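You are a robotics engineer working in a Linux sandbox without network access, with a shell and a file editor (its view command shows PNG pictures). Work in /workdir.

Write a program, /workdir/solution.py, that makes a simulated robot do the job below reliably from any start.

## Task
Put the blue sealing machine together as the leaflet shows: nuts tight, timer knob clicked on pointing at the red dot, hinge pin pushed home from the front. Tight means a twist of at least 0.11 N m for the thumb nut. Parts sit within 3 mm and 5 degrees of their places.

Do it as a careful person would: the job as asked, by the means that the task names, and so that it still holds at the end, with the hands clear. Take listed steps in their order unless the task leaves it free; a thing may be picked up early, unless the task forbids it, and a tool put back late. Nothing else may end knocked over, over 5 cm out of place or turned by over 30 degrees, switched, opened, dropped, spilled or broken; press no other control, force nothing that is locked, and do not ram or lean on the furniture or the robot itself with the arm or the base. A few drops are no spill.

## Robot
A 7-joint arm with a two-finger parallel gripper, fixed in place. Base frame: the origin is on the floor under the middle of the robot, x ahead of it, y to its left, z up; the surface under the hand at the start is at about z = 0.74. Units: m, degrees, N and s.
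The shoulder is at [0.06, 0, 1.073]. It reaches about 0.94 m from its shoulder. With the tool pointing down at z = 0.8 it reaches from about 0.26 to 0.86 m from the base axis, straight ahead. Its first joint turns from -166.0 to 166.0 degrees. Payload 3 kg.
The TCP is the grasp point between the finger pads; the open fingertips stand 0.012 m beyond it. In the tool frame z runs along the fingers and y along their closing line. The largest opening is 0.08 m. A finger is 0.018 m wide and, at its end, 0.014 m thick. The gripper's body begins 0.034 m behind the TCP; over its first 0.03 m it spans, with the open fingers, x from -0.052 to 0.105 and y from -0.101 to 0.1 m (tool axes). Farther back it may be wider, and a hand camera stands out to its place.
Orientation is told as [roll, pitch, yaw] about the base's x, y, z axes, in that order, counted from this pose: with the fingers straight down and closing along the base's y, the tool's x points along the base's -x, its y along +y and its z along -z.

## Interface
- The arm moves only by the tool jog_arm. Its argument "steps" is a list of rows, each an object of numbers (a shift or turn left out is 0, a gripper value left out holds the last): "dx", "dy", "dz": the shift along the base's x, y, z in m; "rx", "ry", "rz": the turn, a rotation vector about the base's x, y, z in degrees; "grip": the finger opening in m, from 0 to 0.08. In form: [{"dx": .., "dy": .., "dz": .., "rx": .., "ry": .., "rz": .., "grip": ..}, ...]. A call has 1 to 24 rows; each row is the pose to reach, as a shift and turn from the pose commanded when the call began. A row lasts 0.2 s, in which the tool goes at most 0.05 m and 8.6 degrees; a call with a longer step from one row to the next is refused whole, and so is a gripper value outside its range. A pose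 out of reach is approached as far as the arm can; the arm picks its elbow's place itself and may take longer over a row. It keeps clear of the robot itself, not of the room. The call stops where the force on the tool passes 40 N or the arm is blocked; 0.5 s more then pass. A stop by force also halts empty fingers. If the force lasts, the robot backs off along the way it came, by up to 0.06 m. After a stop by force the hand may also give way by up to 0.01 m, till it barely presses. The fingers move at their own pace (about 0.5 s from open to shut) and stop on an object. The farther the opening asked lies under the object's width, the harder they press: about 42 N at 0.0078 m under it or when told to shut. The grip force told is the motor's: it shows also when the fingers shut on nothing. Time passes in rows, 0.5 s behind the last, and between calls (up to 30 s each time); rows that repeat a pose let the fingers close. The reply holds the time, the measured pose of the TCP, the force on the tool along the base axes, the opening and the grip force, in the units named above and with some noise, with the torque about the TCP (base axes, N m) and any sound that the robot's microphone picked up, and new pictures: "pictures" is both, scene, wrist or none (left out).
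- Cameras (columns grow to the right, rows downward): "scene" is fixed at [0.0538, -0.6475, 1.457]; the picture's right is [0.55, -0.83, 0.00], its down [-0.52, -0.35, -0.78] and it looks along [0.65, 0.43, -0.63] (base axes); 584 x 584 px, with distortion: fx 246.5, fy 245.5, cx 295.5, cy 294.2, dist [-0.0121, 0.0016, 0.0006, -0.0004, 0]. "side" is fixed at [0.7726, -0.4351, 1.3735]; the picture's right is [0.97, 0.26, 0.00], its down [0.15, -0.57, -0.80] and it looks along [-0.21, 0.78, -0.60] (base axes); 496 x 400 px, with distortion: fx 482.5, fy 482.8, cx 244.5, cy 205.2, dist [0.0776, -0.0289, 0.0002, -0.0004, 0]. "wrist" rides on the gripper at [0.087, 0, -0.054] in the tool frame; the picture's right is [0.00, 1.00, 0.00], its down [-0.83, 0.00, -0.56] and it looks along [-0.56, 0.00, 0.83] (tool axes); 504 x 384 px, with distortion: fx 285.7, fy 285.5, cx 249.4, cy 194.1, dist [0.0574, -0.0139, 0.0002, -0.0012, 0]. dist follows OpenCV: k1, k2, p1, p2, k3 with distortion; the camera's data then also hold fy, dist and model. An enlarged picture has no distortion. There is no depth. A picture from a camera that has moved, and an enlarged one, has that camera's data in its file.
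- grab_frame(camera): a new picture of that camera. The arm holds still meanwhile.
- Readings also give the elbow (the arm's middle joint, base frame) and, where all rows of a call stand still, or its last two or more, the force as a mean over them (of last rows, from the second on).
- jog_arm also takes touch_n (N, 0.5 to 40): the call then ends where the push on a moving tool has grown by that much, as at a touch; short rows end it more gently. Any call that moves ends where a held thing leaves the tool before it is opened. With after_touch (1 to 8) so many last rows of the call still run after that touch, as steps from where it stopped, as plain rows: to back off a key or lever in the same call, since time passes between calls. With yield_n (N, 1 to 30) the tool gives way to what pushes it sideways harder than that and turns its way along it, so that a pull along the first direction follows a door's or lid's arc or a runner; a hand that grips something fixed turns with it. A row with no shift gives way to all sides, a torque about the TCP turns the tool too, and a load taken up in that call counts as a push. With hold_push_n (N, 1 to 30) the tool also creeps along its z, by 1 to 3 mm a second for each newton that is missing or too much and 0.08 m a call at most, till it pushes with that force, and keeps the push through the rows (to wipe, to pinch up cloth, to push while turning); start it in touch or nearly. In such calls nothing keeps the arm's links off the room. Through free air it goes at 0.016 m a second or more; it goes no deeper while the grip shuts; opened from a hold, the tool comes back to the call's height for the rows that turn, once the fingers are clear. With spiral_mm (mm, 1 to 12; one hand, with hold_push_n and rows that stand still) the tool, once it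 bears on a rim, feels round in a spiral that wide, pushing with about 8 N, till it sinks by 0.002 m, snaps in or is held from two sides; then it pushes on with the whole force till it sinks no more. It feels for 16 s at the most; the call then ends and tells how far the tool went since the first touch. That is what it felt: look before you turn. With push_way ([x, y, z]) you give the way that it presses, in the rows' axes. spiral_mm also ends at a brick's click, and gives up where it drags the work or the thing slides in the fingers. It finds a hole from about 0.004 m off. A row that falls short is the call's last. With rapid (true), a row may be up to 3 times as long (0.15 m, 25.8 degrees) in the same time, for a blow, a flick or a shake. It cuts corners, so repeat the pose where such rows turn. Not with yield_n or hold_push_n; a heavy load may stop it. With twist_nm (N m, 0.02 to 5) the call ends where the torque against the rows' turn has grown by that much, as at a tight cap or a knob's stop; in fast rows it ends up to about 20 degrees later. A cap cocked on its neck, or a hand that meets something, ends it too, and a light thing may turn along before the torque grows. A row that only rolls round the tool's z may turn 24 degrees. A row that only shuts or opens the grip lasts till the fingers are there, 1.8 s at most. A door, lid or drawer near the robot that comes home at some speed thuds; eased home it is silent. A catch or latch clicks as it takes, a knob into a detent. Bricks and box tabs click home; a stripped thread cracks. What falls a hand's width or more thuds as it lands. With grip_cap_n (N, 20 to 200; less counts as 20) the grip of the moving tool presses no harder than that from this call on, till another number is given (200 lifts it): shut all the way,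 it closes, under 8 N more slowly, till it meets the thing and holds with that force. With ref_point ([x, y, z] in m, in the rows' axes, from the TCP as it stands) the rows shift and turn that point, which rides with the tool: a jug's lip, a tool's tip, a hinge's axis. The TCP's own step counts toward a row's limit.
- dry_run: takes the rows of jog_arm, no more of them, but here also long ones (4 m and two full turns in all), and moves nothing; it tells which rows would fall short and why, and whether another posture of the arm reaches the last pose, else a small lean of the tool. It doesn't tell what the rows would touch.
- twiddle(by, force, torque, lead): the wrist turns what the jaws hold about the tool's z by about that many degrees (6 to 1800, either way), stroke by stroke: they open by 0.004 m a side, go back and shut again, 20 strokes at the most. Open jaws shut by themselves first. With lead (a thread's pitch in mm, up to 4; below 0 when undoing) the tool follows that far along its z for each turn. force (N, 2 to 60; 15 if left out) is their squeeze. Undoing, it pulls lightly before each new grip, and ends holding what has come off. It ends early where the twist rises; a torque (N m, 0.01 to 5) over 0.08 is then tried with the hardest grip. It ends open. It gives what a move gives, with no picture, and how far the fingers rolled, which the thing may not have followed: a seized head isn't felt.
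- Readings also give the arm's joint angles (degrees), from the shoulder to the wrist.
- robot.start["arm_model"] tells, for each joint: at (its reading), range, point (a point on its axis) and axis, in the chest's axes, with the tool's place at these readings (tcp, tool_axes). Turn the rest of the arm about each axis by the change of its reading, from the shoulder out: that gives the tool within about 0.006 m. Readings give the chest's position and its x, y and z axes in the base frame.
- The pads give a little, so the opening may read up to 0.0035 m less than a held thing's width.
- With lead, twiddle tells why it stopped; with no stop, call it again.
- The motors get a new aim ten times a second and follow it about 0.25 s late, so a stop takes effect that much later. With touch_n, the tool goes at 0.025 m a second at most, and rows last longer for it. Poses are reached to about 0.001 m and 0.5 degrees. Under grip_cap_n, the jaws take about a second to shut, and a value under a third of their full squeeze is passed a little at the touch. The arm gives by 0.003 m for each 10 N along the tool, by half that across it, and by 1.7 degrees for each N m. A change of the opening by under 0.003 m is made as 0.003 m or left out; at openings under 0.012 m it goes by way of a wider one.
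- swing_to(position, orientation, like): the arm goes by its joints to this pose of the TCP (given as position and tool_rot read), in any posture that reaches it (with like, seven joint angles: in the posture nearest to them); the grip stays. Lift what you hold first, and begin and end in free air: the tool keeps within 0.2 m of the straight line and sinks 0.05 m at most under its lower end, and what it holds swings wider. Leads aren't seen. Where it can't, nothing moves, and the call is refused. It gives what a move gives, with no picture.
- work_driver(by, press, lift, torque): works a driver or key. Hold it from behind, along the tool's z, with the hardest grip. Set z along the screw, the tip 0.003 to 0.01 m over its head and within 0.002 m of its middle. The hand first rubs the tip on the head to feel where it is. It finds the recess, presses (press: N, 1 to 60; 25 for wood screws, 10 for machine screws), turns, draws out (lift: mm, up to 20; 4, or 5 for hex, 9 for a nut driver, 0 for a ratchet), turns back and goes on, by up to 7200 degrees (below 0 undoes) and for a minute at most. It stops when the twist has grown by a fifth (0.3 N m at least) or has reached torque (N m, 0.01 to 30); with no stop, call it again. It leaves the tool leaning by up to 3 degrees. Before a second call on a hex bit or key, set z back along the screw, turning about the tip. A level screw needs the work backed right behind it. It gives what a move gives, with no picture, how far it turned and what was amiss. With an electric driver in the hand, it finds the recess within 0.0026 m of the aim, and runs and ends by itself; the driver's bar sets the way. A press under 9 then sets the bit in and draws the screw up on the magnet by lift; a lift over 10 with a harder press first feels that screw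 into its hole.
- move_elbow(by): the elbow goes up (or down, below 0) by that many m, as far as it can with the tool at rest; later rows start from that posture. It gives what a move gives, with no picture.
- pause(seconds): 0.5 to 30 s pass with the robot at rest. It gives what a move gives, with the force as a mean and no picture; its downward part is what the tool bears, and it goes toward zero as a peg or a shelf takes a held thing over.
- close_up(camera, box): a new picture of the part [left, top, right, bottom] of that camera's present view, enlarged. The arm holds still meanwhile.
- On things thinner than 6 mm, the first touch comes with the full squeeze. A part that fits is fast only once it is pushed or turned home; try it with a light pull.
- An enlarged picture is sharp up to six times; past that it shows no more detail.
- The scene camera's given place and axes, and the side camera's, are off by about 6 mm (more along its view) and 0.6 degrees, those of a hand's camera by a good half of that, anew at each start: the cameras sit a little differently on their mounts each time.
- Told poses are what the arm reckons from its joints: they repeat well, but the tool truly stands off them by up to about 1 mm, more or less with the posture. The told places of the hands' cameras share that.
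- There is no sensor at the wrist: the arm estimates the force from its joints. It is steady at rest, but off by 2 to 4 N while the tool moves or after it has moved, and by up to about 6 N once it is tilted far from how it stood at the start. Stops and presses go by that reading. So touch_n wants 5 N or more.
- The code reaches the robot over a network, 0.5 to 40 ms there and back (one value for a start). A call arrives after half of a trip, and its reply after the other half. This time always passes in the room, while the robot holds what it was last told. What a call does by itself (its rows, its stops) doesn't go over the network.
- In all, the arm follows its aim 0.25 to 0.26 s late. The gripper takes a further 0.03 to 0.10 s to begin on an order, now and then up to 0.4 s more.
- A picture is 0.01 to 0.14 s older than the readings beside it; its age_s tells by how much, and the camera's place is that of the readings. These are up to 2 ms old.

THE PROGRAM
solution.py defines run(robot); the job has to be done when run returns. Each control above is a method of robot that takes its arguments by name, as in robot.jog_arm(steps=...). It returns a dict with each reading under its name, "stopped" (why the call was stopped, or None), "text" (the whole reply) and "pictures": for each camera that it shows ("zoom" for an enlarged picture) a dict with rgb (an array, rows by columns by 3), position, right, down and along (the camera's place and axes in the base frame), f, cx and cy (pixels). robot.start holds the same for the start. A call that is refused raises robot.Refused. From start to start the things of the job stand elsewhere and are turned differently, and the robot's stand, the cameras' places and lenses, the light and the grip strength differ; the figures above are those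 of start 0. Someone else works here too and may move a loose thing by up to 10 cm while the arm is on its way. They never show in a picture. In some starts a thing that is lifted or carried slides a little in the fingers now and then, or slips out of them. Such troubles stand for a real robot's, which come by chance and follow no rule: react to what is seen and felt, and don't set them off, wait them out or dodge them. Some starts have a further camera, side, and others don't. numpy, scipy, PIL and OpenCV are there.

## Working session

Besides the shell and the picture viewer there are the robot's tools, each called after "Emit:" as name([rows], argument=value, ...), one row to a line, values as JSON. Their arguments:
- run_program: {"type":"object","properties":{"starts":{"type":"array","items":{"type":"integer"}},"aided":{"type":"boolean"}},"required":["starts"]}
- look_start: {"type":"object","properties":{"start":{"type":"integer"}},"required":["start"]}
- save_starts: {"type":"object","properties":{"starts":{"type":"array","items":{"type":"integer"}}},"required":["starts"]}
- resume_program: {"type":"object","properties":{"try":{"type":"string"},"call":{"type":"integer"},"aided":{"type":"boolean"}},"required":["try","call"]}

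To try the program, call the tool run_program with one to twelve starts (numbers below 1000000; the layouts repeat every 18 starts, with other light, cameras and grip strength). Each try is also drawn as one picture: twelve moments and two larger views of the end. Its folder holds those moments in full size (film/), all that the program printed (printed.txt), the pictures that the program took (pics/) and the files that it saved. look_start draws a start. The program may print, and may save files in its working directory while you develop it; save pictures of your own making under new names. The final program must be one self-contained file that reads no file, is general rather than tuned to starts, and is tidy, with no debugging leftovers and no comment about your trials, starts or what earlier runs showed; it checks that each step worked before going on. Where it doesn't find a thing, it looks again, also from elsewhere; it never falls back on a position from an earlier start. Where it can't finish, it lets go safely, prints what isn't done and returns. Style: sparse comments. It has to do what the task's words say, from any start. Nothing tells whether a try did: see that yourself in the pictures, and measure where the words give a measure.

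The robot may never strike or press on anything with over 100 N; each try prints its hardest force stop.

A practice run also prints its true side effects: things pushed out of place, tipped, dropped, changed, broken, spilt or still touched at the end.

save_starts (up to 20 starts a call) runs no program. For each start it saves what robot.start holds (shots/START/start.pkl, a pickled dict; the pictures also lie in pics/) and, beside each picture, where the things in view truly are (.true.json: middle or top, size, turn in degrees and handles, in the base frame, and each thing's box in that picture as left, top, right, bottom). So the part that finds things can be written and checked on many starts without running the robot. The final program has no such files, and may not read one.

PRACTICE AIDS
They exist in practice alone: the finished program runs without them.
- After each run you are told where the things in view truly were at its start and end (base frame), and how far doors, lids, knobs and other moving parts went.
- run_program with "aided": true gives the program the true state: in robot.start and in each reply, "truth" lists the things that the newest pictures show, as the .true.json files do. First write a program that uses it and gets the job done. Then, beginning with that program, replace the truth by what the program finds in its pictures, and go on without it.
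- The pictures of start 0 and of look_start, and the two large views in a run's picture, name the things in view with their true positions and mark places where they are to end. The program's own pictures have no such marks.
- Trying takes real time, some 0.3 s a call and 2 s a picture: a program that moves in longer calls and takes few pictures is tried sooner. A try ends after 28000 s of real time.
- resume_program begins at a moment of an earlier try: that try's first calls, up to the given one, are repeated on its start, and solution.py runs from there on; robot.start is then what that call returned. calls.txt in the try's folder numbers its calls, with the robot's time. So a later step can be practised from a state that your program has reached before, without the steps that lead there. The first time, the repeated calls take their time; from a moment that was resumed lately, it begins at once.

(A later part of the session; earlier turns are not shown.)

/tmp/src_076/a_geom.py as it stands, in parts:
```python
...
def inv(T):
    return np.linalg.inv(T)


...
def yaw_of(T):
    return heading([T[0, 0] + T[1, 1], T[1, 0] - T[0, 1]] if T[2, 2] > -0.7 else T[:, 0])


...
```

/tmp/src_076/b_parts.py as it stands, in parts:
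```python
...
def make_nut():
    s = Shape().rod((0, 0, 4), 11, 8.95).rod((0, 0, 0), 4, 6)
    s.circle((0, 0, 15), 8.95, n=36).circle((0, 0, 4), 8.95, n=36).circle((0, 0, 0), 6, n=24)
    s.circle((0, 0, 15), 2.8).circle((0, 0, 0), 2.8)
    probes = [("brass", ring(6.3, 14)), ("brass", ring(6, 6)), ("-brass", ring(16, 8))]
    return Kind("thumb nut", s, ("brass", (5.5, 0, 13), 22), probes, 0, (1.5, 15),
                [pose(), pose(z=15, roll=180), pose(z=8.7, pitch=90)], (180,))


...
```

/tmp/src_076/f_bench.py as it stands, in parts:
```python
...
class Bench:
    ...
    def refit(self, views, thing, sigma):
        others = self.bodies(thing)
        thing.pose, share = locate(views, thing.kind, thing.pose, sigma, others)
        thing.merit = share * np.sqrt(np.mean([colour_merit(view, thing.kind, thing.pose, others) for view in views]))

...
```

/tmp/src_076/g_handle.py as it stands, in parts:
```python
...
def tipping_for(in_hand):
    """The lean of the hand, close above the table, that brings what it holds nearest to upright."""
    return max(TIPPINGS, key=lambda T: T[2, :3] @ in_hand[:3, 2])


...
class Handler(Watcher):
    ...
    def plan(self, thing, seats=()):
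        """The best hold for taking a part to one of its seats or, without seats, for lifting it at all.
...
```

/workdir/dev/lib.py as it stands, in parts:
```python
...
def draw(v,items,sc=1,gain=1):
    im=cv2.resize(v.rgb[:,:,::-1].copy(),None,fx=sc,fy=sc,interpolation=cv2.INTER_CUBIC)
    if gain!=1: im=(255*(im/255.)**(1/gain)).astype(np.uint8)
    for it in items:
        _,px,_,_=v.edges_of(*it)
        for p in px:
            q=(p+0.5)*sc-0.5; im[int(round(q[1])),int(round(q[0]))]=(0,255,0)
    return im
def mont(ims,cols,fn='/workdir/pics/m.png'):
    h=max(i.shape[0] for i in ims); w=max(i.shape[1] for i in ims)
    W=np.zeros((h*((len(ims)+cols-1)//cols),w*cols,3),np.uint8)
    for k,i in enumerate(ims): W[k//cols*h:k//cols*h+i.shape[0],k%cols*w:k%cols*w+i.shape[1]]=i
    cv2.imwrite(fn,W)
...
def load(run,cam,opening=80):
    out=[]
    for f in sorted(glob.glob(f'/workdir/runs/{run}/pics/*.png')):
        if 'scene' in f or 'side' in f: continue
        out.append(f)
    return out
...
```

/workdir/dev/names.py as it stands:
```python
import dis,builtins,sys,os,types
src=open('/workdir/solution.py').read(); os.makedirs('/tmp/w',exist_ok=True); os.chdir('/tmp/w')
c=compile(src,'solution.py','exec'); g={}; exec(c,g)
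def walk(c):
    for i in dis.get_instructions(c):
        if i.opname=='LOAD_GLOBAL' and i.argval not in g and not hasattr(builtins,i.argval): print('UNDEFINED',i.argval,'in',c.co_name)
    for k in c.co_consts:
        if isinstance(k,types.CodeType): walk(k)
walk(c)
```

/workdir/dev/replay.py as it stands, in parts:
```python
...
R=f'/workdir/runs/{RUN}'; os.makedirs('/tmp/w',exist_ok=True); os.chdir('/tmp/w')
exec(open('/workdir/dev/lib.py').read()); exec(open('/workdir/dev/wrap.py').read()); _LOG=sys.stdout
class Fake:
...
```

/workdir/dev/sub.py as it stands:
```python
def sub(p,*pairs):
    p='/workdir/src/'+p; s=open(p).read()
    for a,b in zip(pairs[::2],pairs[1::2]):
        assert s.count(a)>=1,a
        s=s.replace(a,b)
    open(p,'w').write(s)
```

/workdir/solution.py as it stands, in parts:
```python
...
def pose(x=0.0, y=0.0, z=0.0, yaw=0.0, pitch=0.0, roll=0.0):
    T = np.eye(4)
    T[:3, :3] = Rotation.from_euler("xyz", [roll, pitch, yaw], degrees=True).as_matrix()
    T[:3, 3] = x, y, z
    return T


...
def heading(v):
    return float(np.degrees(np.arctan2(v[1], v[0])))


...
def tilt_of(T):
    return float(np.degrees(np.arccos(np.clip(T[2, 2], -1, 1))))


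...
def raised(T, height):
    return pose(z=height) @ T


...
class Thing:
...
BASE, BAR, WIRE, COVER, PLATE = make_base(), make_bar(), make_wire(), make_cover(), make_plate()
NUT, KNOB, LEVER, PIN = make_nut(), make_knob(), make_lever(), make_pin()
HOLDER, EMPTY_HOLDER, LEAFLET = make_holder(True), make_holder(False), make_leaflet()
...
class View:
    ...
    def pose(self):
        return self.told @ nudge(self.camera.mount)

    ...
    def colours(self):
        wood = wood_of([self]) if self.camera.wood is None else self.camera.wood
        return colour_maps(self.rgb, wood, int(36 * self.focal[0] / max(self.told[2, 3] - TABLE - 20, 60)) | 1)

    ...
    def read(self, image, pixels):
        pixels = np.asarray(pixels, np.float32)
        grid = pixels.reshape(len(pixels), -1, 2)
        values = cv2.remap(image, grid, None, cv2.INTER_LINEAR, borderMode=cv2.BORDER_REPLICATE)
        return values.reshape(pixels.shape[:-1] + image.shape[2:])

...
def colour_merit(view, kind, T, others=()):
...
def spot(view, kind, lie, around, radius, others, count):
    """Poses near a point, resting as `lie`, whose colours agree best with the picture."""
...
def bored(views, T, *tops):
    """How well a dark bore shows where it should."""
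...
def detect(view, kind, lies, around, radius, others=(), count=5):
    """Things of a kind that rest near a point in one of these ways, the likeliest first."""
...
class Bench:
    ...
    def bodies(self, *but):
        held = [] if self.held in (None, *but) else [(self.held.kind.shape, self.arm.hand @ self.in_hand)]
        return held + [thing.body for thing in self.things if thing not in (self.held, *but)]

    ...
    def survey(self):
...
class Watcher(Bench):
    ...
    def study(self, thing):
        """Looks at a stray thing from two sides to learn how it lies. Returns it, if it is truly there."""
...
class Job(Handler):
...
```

View /workdir/pics/m431.png

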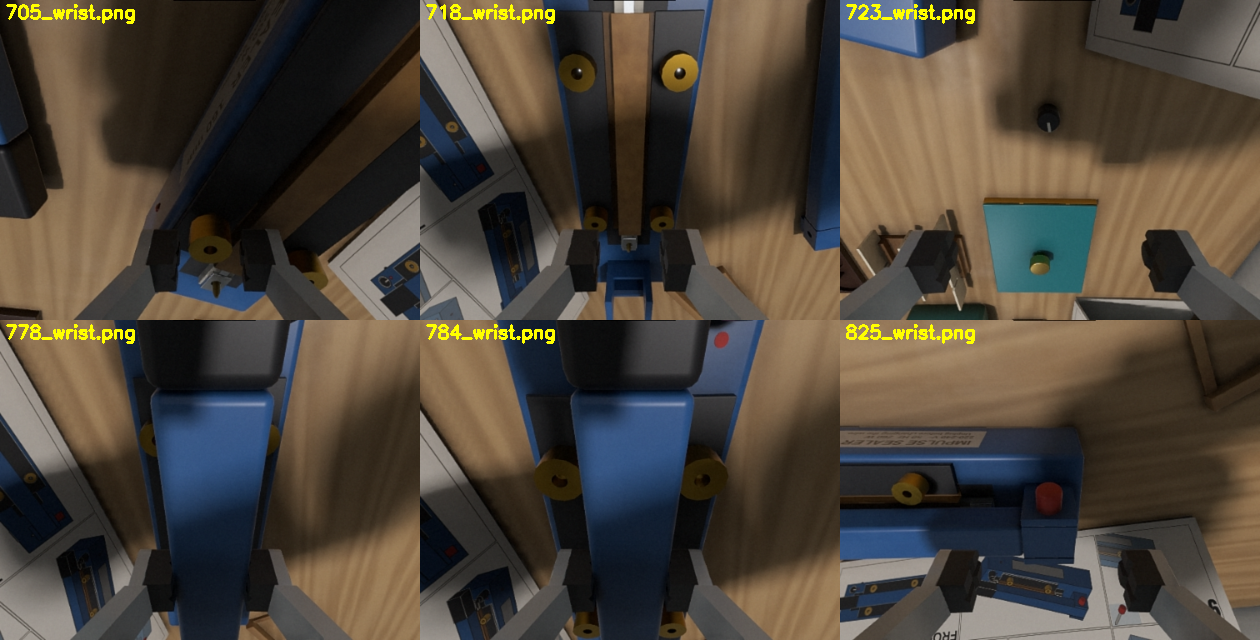

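View /workdir/pics/m433.png

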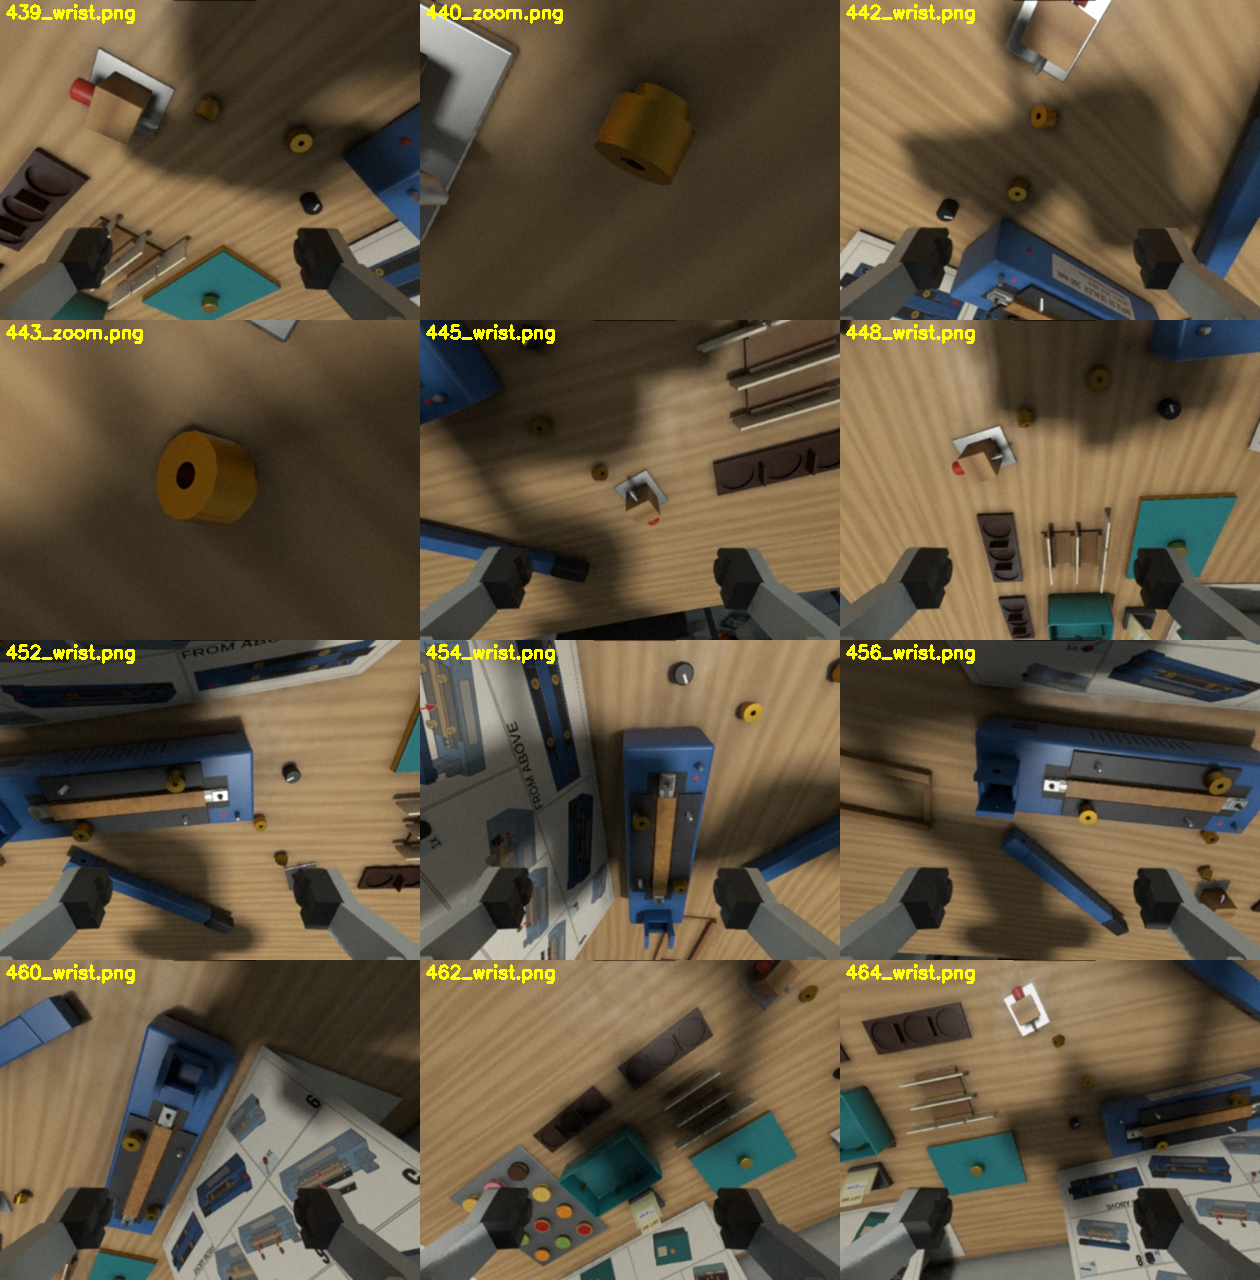

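```bash
cd /workdir; cat src/c_view.py; cat runs/077_start433/pics/440_zoom.json; echo; cat runs/077_start433/pics/439_wrist.json; echo; ls runs/077_start433/pics/*.png | sed 's/.*\///' | sort -n | head -24 | tr '\n' ' '; cat dev/lib.py | cut -c1-200 | head -30
```

```text
# ---------------------------------------------------------------- pictures and edge fitting

class Camera:
    """What is learnt about a camera: the correction to its told pose, and how it shows the table."""

    def __init__(self):
        self.mount, self.doubt, self.wood = np.zeros(6), 6.0, None


class View:
    def __init__(self, picture, camera, to_hand=None, opening=None):
        self.rgb = np.asarray(picture["rgb"])
        self.height, self.width = self.rgb.shape[:2]
        self.focal = np.array([picture["f"], picture.get("fy") or picture["f"]], float)
        self.centre = np.array([picture["cx"], picture["cy"]], float) - 0.5
        self.dist = np.zeros(5) if picture.get("dist") is None else np.array(picture["dist"], float)
        self.told = np.eye(4)
        axes = np.column_stack([picture["right"], picture["down"], picture["along"]])
        self.told[:3, :3] = Rotation.from_matrix(axes).as_matrix()
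        self.told[:3, 3] = np.array(picture["position"]) * 1000
        self.camera, self.hand = camera, None if to_hand is None else self.told @ to_hand
        self.fingers = [] if to_hand is None else [(finger_shape(opening), self.hand)]
        self.tone = np.log(cv2.GaussianBlur(self.rgb.astype(np.float32), (0, 0), 0.7) + 20)

    @property
    def pose(self):
        return self.told @ nudge(self.camera.mount)

    @cached_property
    def colours(self):
        wood = wood_of([self]) if self.camera.wood is None else self.camera.wood
        return colour_maps(self.rgb, wood, int(36 * self.focal[0] / max(self.told[2, 3] - TABLE - 20, 60)) | 1)

    @cached_property
    def clear(self):
        """Which pixels the fingers leave free."""
        rows, columns = np.mgrid[2:self.height:4, 2:self.width:4]
        rays = (np.c_[columns.ravel(), rows.ravel()] - self.centre) / self.focal
        points = apply(self.pose, 200 * np.c_[rays, np.ones(len(rays))])
        free = np.ones(len(points), np.uint8)
        for shape, T in self.fingers:
            free[shape.hides(T, self.pose[:3, 3], points, 2.0)] = 0
        return cv2.resize(free.reshape(rows.shape), (self.width, self.height), interpolation=cv2.INTER_NEAREST) > 0

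    @cached_property
    def edges(self):
        """Thin edge strength for eight directions of the edge's normal."""
        dx, dy = (cv2.Sobel(self.tone, cv2.CV_32F, k, 1 - k, scale=1 / 8) for k in (1, 0))
        slopes = np.stack([np.linalg.norm(float(np.cos(t)) * dx + float(np.sin(t)) * dy, axis=2)
                           for t in np.arange(8) * np.pi / 8])
        slopes = np.maximum(slopes - np.roll(slopes, 4, axis=0), 0)
        return np.stack([(s / (cv2.dilate(s, np.ones((3, 3))) + 0.02)) ** 2 for s in slopes])

    def project(self, points):
        local = apply(inv(self.pose), points)
        depth = np.maximum(local[..., 2], 1.0)
        x, y = (local[..., 0] / depth).clip(-2, 2), (local[..., 1] / depth).clip(-2, 2)
        k1, k2, p1, p2, k3 = self.dist
        r2 = np.minimum(x * x + y * y, 3.0)
        gain = 1 + r2 * (k1 + r2 * (k2 + r2 * k3))
        u = x * gain + 2 * p1 * x * y + p2 * (r2 + 2 * x * x)
        v = y * gain + p1 * (r2 + 2 * y * y) + 2 * p2 * x * y
        return np.stack([u, v], -1) * self.focal + self.centre

    def inside(self, pixels, border=3):
        return ((pixels >= border) & (pixels <= [self.width - 1 - border, self.height - 1 - border])).all(-1)

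    def read(self, image, pixels):
        pixels = np.asarray(pixels, np.float32)
        grid = pixels.reshape(len(pixels), -1, 2)
        values = cv2.remap(image, grid, None, cv2.INTER_LINEAR, borderMode=cv2.BORDER_REPLICATE)
        return values.reshape(pixels.shape[:-1] + image.shape[2:])

    def shows(self, points, others=(), margin=1.0):
        eye = self.pose[:3, 3]
        seen = self.inside(self.project(points))
        for shape, T in self.fingers + list(others):
            seen[seen] = ~shape.hides(T, eye, points[seen], margin)
        return seen

    def edges_of(self, shape, T, others=()):
        """Visible samples in the shape's frame, with their pixels, normals and pixels per mm."""
        eye = self.pose[:3, 3]
        sight = shape.points - apply(inv(T), eye)
        aside = np.cross(shape.tangents, unit(sight))
        local = shape.points + unit(aside) * shape.radii[:, None]
        points = apply(T, local)
        seen = self.shows(points, others) & (np.linalg.norm(aside, axis=1) > 0.2)
        seen[seen] = ~shape.hides(T, eye, points[seen], -0.12)
        pixels = self.project(points[seen])
        along = unit(self.project(apply(T, local[seen] + 0.1 * shape.tangents[seen])) - pixels)
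        scale = self.focal[0] / np.linalg.norm(sight[seen], axis=1)
        return local[seen], pixels, along[:, ::-1] * [1, -1], scale

    def match(self, shape, T, reach, others=()):
        """For each visible sample, the likeliest picture edge within `reach` mm."""
        local, pixels, normals, scale = self.edges_of(shape, T, others)
        if not len(local):
            return local, pixels, normals, scale, scale
        span = np.clip(reach * scale, 2.0, 40.0)
        steps = np.arange(-np.ceil(span.max()) - 1.5, np.ceil(span.max()) + 2, 0.5)
        line = pixels[:, None] + steps[:, None] * normals[:, None]
        aside = normals[:, None, ::-1] * [1, -1]
        profile = sum(self.read(self.tone, line + k * aside) for k in (-1.3, 0, 1.3)) / 3
        light = np.exp(profile)
        slope = np.linalg.norm(light[:, 2:] - light[:, :-2], axis=2)
        contrast = np.linalg.norm(profile[:, 3:-1] - profile[:, 1:-3], axis=2)
        left, mid, right = slope[:, :-2], slope[:, 1:-1], slope[:, 2:]
        offsets = steps[2:-2] + 0.25 * (right - left) / np.maximum(2 * mid - left - right, 1e-6)
        peak = (mid > left) & (mid >= right) & (np.abs(steps[2:-2]) <= span[:, None])
        merit = peak * contrast / (contrast + 0.15) * np.exp(-(steps[2:-2] / span[:, None]) ** 2)
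        best = np.arange(len(local)), merit.argmax(1)
        weight = peak[best] * np.clip((contrast[best] - 0.025) / 0.06, 0, 1)
        return local, pixels + (offsets[best] * peak[best])[:, None] * normals, normals, scale, weight


def adjust(sights, sigma, reaches, start=None):
    """Robust least squares over edge matches.

    sights(x) lists (view, shape, pose, others) for parameters x; sigma is the prior on each parameter.
    Returns x, the share of visible samples that lie on an edge (for the worse of the first two
    parameters) and their number.
    """
    sigma = np.asarray(sigma, float)
    x = np.zeros(len(sigma)) if start is None else start

    def misses(x):
        return np.concatenate([((view.project(apply(T, m[0])) - m[1]) * m[2]).sum(1)
                               for (view, _, T, _), m in zip(sights(x), matches)])

    for reach in reaches:
        matches = [view.match(shape, T, reach, others) for view, shape, T, others in sights(x)]
        scale, weight = (np.concatenate([m[k] for m in matches]) for k in (3, 4))
        if len(weight) < 8:
            return x, 0.0, 0
        origin, base = x.copy(), misses(x)
        J = np.column_stack([(misses(x + 0.01 * e) - base) / 0.01 for e in np.eye(len(x))])
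        for shrink in (1.0, 0.7, 0.5, 0.35, 0.25):
            miss = base + J @ (x - origin)
            w = weight / (1 + (miss / np.maximum(0.5, 0.6 * shrink * reach * scale)) ** 2) ** 2 / 4
            x = x - np.linalg.solve(J.T * w @ J + np.diag(sigma ** -2), J.T * w @ miss + x / sigma ** 2)
    good = (np.abs(misses(x)) < np.maximum(0.9, 0.35 * scale)) & (weight > 0.3)
    bearing = (J[:, :2] / scale[:, None]) ** 2 + 0.02
    return x, float((good @ bearing / bearing.sum(0)).min()), int(good.sum())
{"position": [0.5802, -0.0505, 0.9297], "right": [0.7174, 0.6967, 0.0026], "down": [0.5732, -0.5925, 0.5662], "along": [0.3959, -0.4047, -0.8243], "f": 1128.8, "cx": 269.0, "cy": 401.7, "age_s": 0.018}
{"position": [0.5802, -0.0505, 0.9297], "right": [0.7174, 0.6966, 0.0025], "down": [0.5732, -0.5925, 0.5662], "along": [0.3959, -0.4047, -0.8243], "f": 285.7, "cx": 249.4, "cy": 194.1, "fy": 285.5, "dist": [0.0574, -0.0139, 0.0002, -0.0012, 0], "model": "radial", "age_s": 0.035}
000_scene.png 000_side.png 000_wrist.png 002_wrist.png 005_wrist.png 007_wrist.png 010_wrist.png 012_wrist.png 016_wrist.png 019_wrist.png 023_wrist.png 026_wrist.png 027_zoom.png 028_zoom.png 031_wrist.png 033_wrist.png 034_zoom.png 041_wrist.png 042_zoom.png 043_zoom.png 045_wrist.png 046_zoom.png 047_zoom.png 050_wrist.png import pickle, sys, glob, time
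for f in sorted(glob.glob('/workdir/src/[a-y]*.py')): exec(compile(open(f).read(),f,'exec'))
np.set_printoptions(precision=2,suppress=True,linewidth=170)
def draw(v,items,sc=1,gain=1):
    im=cv2.resize(v.rgb[:,:,::-1].copy(),None,fx=sc,fy=sc,interpolation=cv2.INTER_CUBIC)
    if gain!=1: im=(255*(im/255.)**(1/gain)).astype(np.uint8)
    for it in items:
        _,px,_,_=v.edges_of(*it)
        for p in px:
            q=(p+0.5)*sc-0.5; im[int(round(q[1])),int(round(q[0]))]=(0,255,0)
    return im
def mont(ims,cols,fn='/workdir/pics/m.png'):
    h=max(i.shape[0] for i in ims); w=max(i.shape[1] for i in ims)
    W=np.zeros((h*((len(ims)+cols-1)//cols),w*cols,3),np.uint8)
    for k,i in enumerate(ims): W[k//cols*h:k//cols*h+i.shape[0],k%cols*w:k%cols*w+i.shape[1]]=i
    cv2.imwrite(fn,W)
TRUE={'sealer base':(BASE,pose(19.5,0,9.8)),'insulating bar':(BAR,pose(z=-2.5)),'heating wire':(WIRE,pose(z=-1)),'wire cover':(COVER,pose(z=-4.4)),'clamp plate':(PLATE,pose(z=-1.5)),
 'thumb nut':(NUT,pose(z=-7.5)),'timer knob':(KNOB,pose(z=-8.5)),'pressing arm':(LEVER,pose(-136.5,0,5)),'pin block':(HOLDER,pose(0,0,6,90)@pose(-15.5)),'sealer leaflet':(LEAFLET,pose(0,-93,-133))}
def true_pose(t): return pose(*np.array(t['centre'])*1000,t['yaw'])@TRUE[t['name']][1]
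import json
def load(run,cam,opening=80):
    out=[]
    for f in sorted(glob.glob(f'/workdir/runs/{run}/pics/*.png')):
        if 'scene' in f or 'side' in f: continue
        out.append(f)
    return out
def view_of(f,cam,H=None,opening=80):
    p=json.load(open(f[:-4]+'.json')); p['rgb']=cv2.imread(f)[:,:,::-1]
    v=View(p,cam)
    if H is not None: v=View(p,cam,H,opening)
```

Emit:
save_starts(starts=[433])

```text
shots/433: start.pkl, pics/000_scene.true.json, pics/000_wrist.true.json, pics/000_side.true.json
```

```bash
cd /workdir; cmp solution.py dev/final_076.py && echo same; cat > /tmp/off433.py <<'E'
exec(open('/workdir/dev/lib.py').read())
def _fmt(a):
    if isinstance(a, np.ndarray) and a.shape == (4, 4):
        return '<%.1f %.1f %.1f|tilt%.0f head%.0f>' % (*a[:3, 3], tilt_of(a), heading(a[:3,2]))
    return '%.2f' % a if isinstance(a, (float, np.floating)) else str(a)
def note(*a): print(*map(_fmt,a))
class R: pass
r=R(); r.start=pickle.load(open('/workdir/shots/433/start.pkl','rb'))
j=Job(r); a=j.arm
files=sorted(glob.glob('/workdir/runs/077_start433/pics/*.png'),key=lambda p:int(p.split('/')[-1].split('_')[0]))[3:]
nums=[int(p.split('/')[-1].split('_')[0]) for p in files]; I=[0]
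def V(n):
    f=files[nums.index(n)]; p=json.load(open(f[:-4]+'.json')); p['rgb']=cv2.imread(f)[:,:,::-1]
    return View(p,a.camera,a.from_lens@pose(*a.pads),80)
def nxt(*k):
    v=V(nums[I[0]]); I[0]+=1; a.told=v.told@a.from_lens; return v
a.look=a.zoom=nxt; j.travel=lambda *k,**w:None
j.survey()
j.things=[t for t in j.things if t.kind in (BASE,LEVER,HOLDER,KNOB,LEAFLET)]
E
cat > /tmp/t9.py <<'E'
exec(open('/tmp/off433.py').read())
print(a.camera.wood,j.table)
mid=np.array([634,-104,749.])
for first in (429,439,617,644):
    I[0]=nums.index(first); t=Thing(NUT,pose(634,-104,j.table))
    print('==',first,j.study(t))
    for n in (first+1,first+4):
        v=V(n)
        for lie in NUT.lies:
            L=raised(lie,j.table)
            d=detect(v,NUT,[L],mid,28,j.bodies(),3)
            print(n,int(tilt_of(lie)),len(spot(v,NUT,L,mid,28,j.bodies(),3)),[(_fmt(x.pose),round(x.merit,2),round(colour_merit(v,NUT,x.pose,j.bodies()),2),round(float(bored([v],x.pose,pose(z=15))),2)) for x in d[:1]])
ims=[]
for n in (430,433,440,443):
    v=V(n); ims+=[v.rgb[:,:,::-1],np.dstack([np.uint8(255*v.colours['brass'])]*3)]
mont([cv2.resize(i,(315,240)) for i in ims],4)
E
python /tmp/t9.py
```

```text
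same
calib [ 1.52  2.5  -1.89  0.05  0.13 -0.22] [ 0.25 -0.21 -0.2 ] [0.86, 0.84, 0.97, 0.85, 0.91, 0.86, 0.76] <795.1 80.6 799.3|tilt0 head98>
wall 1454 [0. 1.] 595.10
wall 167 [ 0.61 -0.79] 985.45
[0.19 0.35 4.91] 741.0590807865677
study thumb nut <627.4 -106.1 747.7|tilt90 head18> [0.29, 0.22, 0.32, 0.25, 0.27, 0.17, 0.19]
== 429 None
430 0 1 [('<633.3 -100.0 740.9|tilt0 head74>', np.float64(0.32), np.float32(0.89), 0.66)]
430 180 2 [('<635.0 -102.8 755.8|tilt180 head-96>', np.float64(0.28), np.float32(1.0), 0.55)]
430 89 9 [('<627.0 -105.2 749.8|tilt90 head18>', np.float32(0.52), np.float32(1.0), 0.8)]
433 0 3 [('<635.6 -105.3 741.1|tilt0 head-35>', np.float64(0.29), np.float32(1.0), 0.55)]
433 180 3 [('<636.8 -104.5 757.0|tilt180 head-100>', np.float64(0.31), np.float32(1.0), 0.55)]
433 89 9 [('<627.5 -97.5 751.1|tilt90 head-37>', np.float32(0.37), np.float32(0.75), 0.8)]
study thumb nut <636.5 -104.7 737.5|tilt0 head-15> [0.29, 0.27, 0.27, 0.26, 0.25, 0.25, 0.26]
== 439 None
440 0 1 [('<633.8 -101.7 741.0|tilt0 head89>', np.float64(0.33), np.float32(1.0), 0.58)]
440 180 2 [('<635.0 -102.9 755.4|tilt180 head-53>', np.float64(0.28), np.float32(1.0), 0.55)]
440 89 9 [('<627.7 -105.3 749.2|tilt90 head16>', np.float32(0.46), np.float32(0.88), 0.8)]
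443 0 2 [('<635.2 -105.6 741.0|tilt0 head-59>', np.float64(0.33), np.float32(0.88), 0.55)]
443 180 3 [('<637.0 -104.3 755.4|tilt180 head18>', np.float64(0.25), np.float32(1.0), 0.55)]
443 89 9 [('<627.9 -97.0 748.5|tilt90 head-36>', np.float32(0.38), np.float32(0.75), 0.8)]
study thumb nut <627.4 -106.2 748.3|tilt90 head20> [0.27, 0.24, 0.3, 0.28, 0.25, 0.27, 0.21]
== 617 None
618 0 1 [('<633.4 -101.7 741.0|tilt0 head111>', np.float64(0.34), np.float32(1.0), 0.55)]
618 180 2 [('<636.7 -104.0 755.8|tilt180 head-2>', np.float64(0.23), np.float32(1.0), 0.55)]
618 89 9 [('<627.5 -105.9 749.9|tilt90 head22>', np.float32(0.49), np.float32(1.0), 0.8)]
621 0 3 [('<635.7 -105.1 741.1|tilt0 head-117>', np.float64(0.28), np.float32(1.0), 0.55)]
621 180 3 [('<637.5 -103.6 755.6|tilt180 head-37>', np.float64(0.27), np.float32(1.0), 0.55)]
621 89 9 [('<626.8 -98.6 750.8|tilt90 head-35>', np.float32(0.37), np.float32(0.75), 0.8)]
study thumb nut <627.6 -101.2 744.7|tilt90 head-13> [0.28, 0.26, 0.39, 0.28, 0.22, 0.23, 0.14]
== 644 None
645 0 1 [('<634.0 -101.4 740.9|tilt0 head18>', np.float64(0.26), np.float32(1.0), 0.55)]
645 180 2 [('<635.0 -102.6 755.8|tilt180 head-69>', np.float64(0.29), np.float32(1.0), 0.58)]
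645 89 9 [('<626.0 -98.9 750.2|tilt90 head-12>', np.float64(0.37), np.float32(0.88), 0.98)]
648 0 2 [('<635.6 -105.6 740.7|tilt0 head-56>', np.float64(0.27), np.float32(0.88), 0.55)]
648 180 2 [('<637.2 -104.4 755.7|tilt180 head-178>', np.float64(0.23), np.float32(1.0), 0.55)]
648 89 9 [('<641.2 -112.4 750.7|tilt90 head124>', np.float32(0.38), np.float32(0.62), 0.8)]
```

```bash
cd /workdir; cat > /tmp/t10.py <<'E'
exec(open('/tmp/off433.py').read())
ims=[]
for first in (429,439,617,644):
    vs=[V(first+1),V(first+4)]; out=[]; t0=time.time()
    for yaw in range(0,360,20):
        g=Thing(NUT,pose(634.5,-103,j.table+8.7,yaw,90)@pose(*-NUT.middle))
        j.refit(vs,g,[2,2,1.5,1.5,1.5,8]); out.append(g)
    out.sort(key=lambda g:-g.merit); print(first,[(_fmt(g.pose),round(float(g.merit),2)) for g in out[:4]],time.time()-t0)
    ims+=[cv2.resize(draw(v,[out[0].body],1,1.5)[90:290,150:370],(330,300)) for v in vs]
mont(ims,4)
E
python /tmp/t10.py; grep -n "class Kind" -A32 src/b_parts.py; grep -n "def untwisted" -A8 src/*.py;  grep -n "def yaw_of" -A4 src/*.py
```

```text
calib [ 1.52  2.5  -1.89  0.05  0.13 -0.22] [ 0.25 -0.21 -0.2 ] [0.86, 0.84, 0.97, 0.85, 0.91, 0.86, 0.76] <795.1 80.6 799.3|tilt0 head98>
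wall 1454 [0. 1.] 595.10
wall 167 [ 0.61 -0.79] 985.45
429 [('<627.5 -105.8 748.0|tilt90 head17>', 0.32), ('<627.2 -106.0 748.1|tilt90 head18>', 0.31), ('<639.6 -112.6 747.7|tilt90 head113>', 0.3), ('<632.9 -95.7 748.9|tilt90 head-71>', 0.27)] 2.210200071334839
439 [('<626.8 -98.9 748.8|tilt89 head-32>', 0.32), ('<628.1 -107.9 746.7|tilt89 head24>', 0.28), ('<639.0 -113.2 749.1|tilt91 head109>', 0.27), ('<627.4 -104.7 750.0|tilt90 head14>', 0.27)] 2.137538433074951
617 [('<627.2 -105.9 748.3|tilt89 head18>', 0.34), ('<632.5 -95.4 750.1|tilt90 head-71>', 0.3), ('<639.4 -112.6 748.0|tilt90 head112>', 0.29), ('<632.7 -95.8 749.0|tilt90 head-70>', 0.28)] 2.0449233055114746
644 [('<627.4 -106.0 747.8|tilt90 head17>', 0.27), ('<627.3 -106.2 747.9|tilt90 head18>', 0.27), ('<627.9 -97.5 748.9|tilt90 head-38>', 0.25), ('<633.0 -94.9 748.2|tilt90 head-73>', 0.25)] 2.0287859439849854
14:class Kind:
15-    """What a sort of thing looks like.
16-
17-    seed is a colour, a point that shows it and a radius beyond which that colour mostly ends;
18-    probes are colours ("-" for any other) with points that show them; fold is the turn that
19-    changes nothing; grain is the search step in place and turn; lies are its resting poses, and
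20-    rolls turn them into others that look much the same from above.
21-    """
22-
23-    def __init__(self, name, shape, seed, probes, fold, grain, lies, rolls=()):
24-        self.name, self.shape, self.seed, self.probes = name, shape, seed, probes
25-        self.fold, self.grain, self.lies, self.rolls = fold, grain, lies, rolls
26-        self.forms = [self]
27-        self.middle = (shape.points.min(0) + shape.points.max(0)) / 2
28-        self.size = np.ptp(shape.points, axis=0).max()
29-
30-    def rolled(self, T, angle):
31-        return T @ pose(*self.middle, roll=angle) @ pose(*-self.middle)
32-
33-
34-class Thing:
35-    def __init__(self, kind, T, merit=1.0):
36-        self.kind, self.pose, self.merit = kind, T, merit
37-        self.fitted = self.studied = False
38-
39-    @property
40-    def middle(self):
41-        return apply(self.pose, self.kind.middle)
42-
43-    @property
44-    def body(self):
45-        return self.kind.shape, self.pose
46-
src/a_geom.py:83:def untwisted(T, like):
src/a_geom.py-84-    """T, turned about its own z to come nearest to another pose."""
src/a_geom.py-85-    return T @ pose(yaw=yaw_of(inv(T) @ like))
src/a_geom.py-86-
src/a_geom.py-87-
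src/a_geom.py-88-def roll_of(T):
src/a_geom.py-89-    return heading([T[2, 2], T[2, 1]])
src/a_geom.py-90-
src/a_geom.py-91-
src/a_geom.py:63:def yaw_of(T):
src/a_geom.py-64-    return heading([T[0, 0] + T[1, 1], T[1, 0] - T[0, 1]] if T[2, 2] > -0.7 else T[:, 0])
src/a_geom.py-65-
src/a_geom.py-66-
src/a_geom.py-67-def tilt_of(T):
```

View /workdir/pics/m.png

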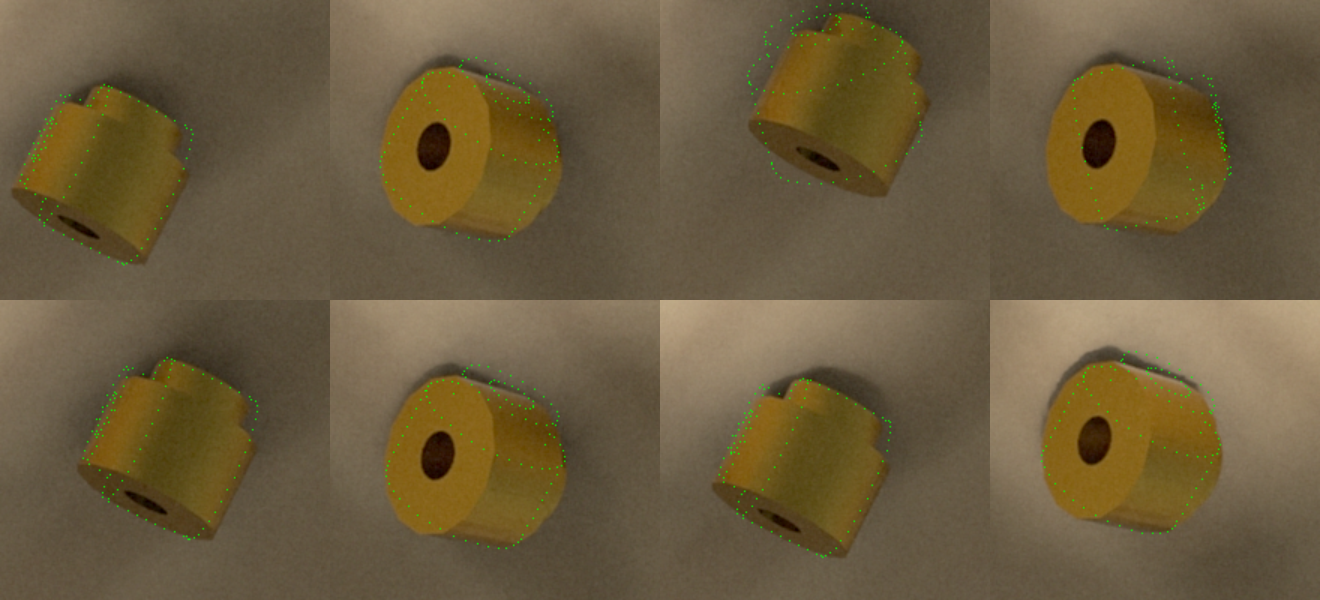

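```bash
cd /workdir; python - <<'E'
exec(open('dev/sub.py').read())
sub('b_parts.py','pose(z=8.7, pitch=90)], (180,))','pose(z=8.7, pitch=90), pose(z=4.8, pitch=54)], (180,))')
E
cat > /tmp/t11.py <<'E'
exec(open('/tmp/off433.py').read())
ims=[]
for first in (429,439,617,644):
    I[0]=nums.index(first); t=j.study(Thing(NUT,pose(634,-104,j.table)))
    ims+=[cv2.resize(draw(v,[t.body],1,1.5)[90:290,150:370],(330,300)) for v in (V(first+1),V(first+4))]
    j.things.append(t); w=j.plan(t); H=t.pose@w[0]; ih=inv(w[0])
    print('hand',_fmt(H),round(yaw_of(H)),'in hand tilt',round(tilt_of(ih)),'after tipping',round(tilt_of(tipping_for(ih)@ih),1)); j.things.remove(t)
mont(ims,4)
E
python /tmp/t11.py
```

```text
calib [ 1.52  2.5  -1.89  0.05  0.13 -0.22] [ 0.25 -0.21 -0.2 ] [0.86, 0.84, 0.97, 0.85, 0.91, 0.86, 0.76] <795.1 80.6 799.3|tilt0 head98>
wall 1454 [0. 1.] 595.10
wall 167 [ 0.61 -0.79] 985.45
study thumb nut <633.7 -96.5 745.5|tilt55 head-77> [0.29, 0.22, 0.32, 0.95, 0.27, 0.26, 0.25, 0.95, 0.32]
hand <635.1 -102.5 754.4|tilt0 head99> 103 in hand tilt 55 after tipping 12.1
study thumb nut <633.9 -96.7 745.2|tilt55 head-78> [0.29, 0.27, 0.27, 0.95, 0.26, 0.25, 0.21, 0.95, 0.29]
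hand <635.2 -102.7 754.1|tilt0 head-79> 102 in hand tilt 55 after tipping 12.2
study thumb nut <633.7 -96.5 745.8|tilt55 head-77> [0.27, 0.24, 0.3, 0.94, 0.27, 0.26, 0.26, 0.94, 0.3]
hand <635.0 -102.5 754.7|tilt0 head-67> 103 in hand tilt 55 after tipping 12.2
study thumb nut <633.9 -96.7 745.3|tilt55 head-77> [0.28, 0.26, 0.39, 0.94, 0.28, 0.22, 0.27, 0.94, 0.29]
hand <635.2 -102.7 754.2|tilt0 head-79> 103 in hand tilt 55 after tipping 12.2
```

View /workdir/pics/m.png

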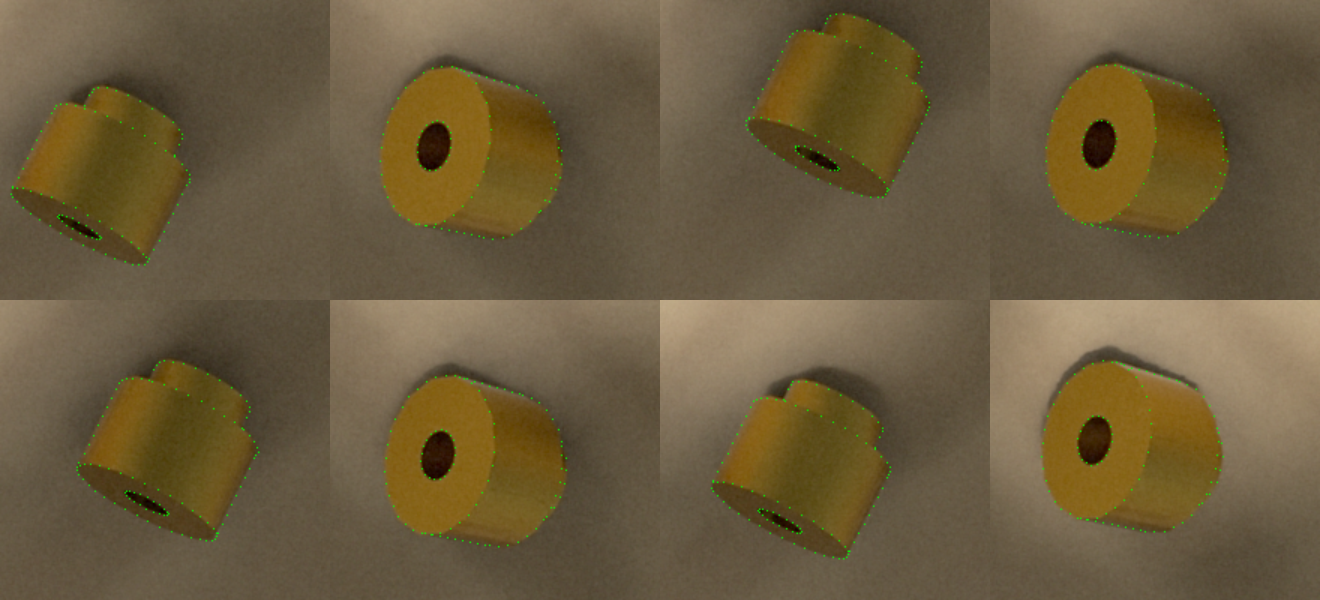

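```bash
cd /workdir; python dev/final.py; cp solution.py dev/final_078.py; diff dev/final_076.py solution.py
```

```text
2118 lines; longest 120
344c344
<                 [pose(), pose(z=15, roll=180), pose(z=8.7, pitch=90)], (180,))
---
>                 [pose(), pose(z=15, roll=180), pose(z=8.7, pitch=90), pose(z=4.8, pitch=54)], (180,))
```

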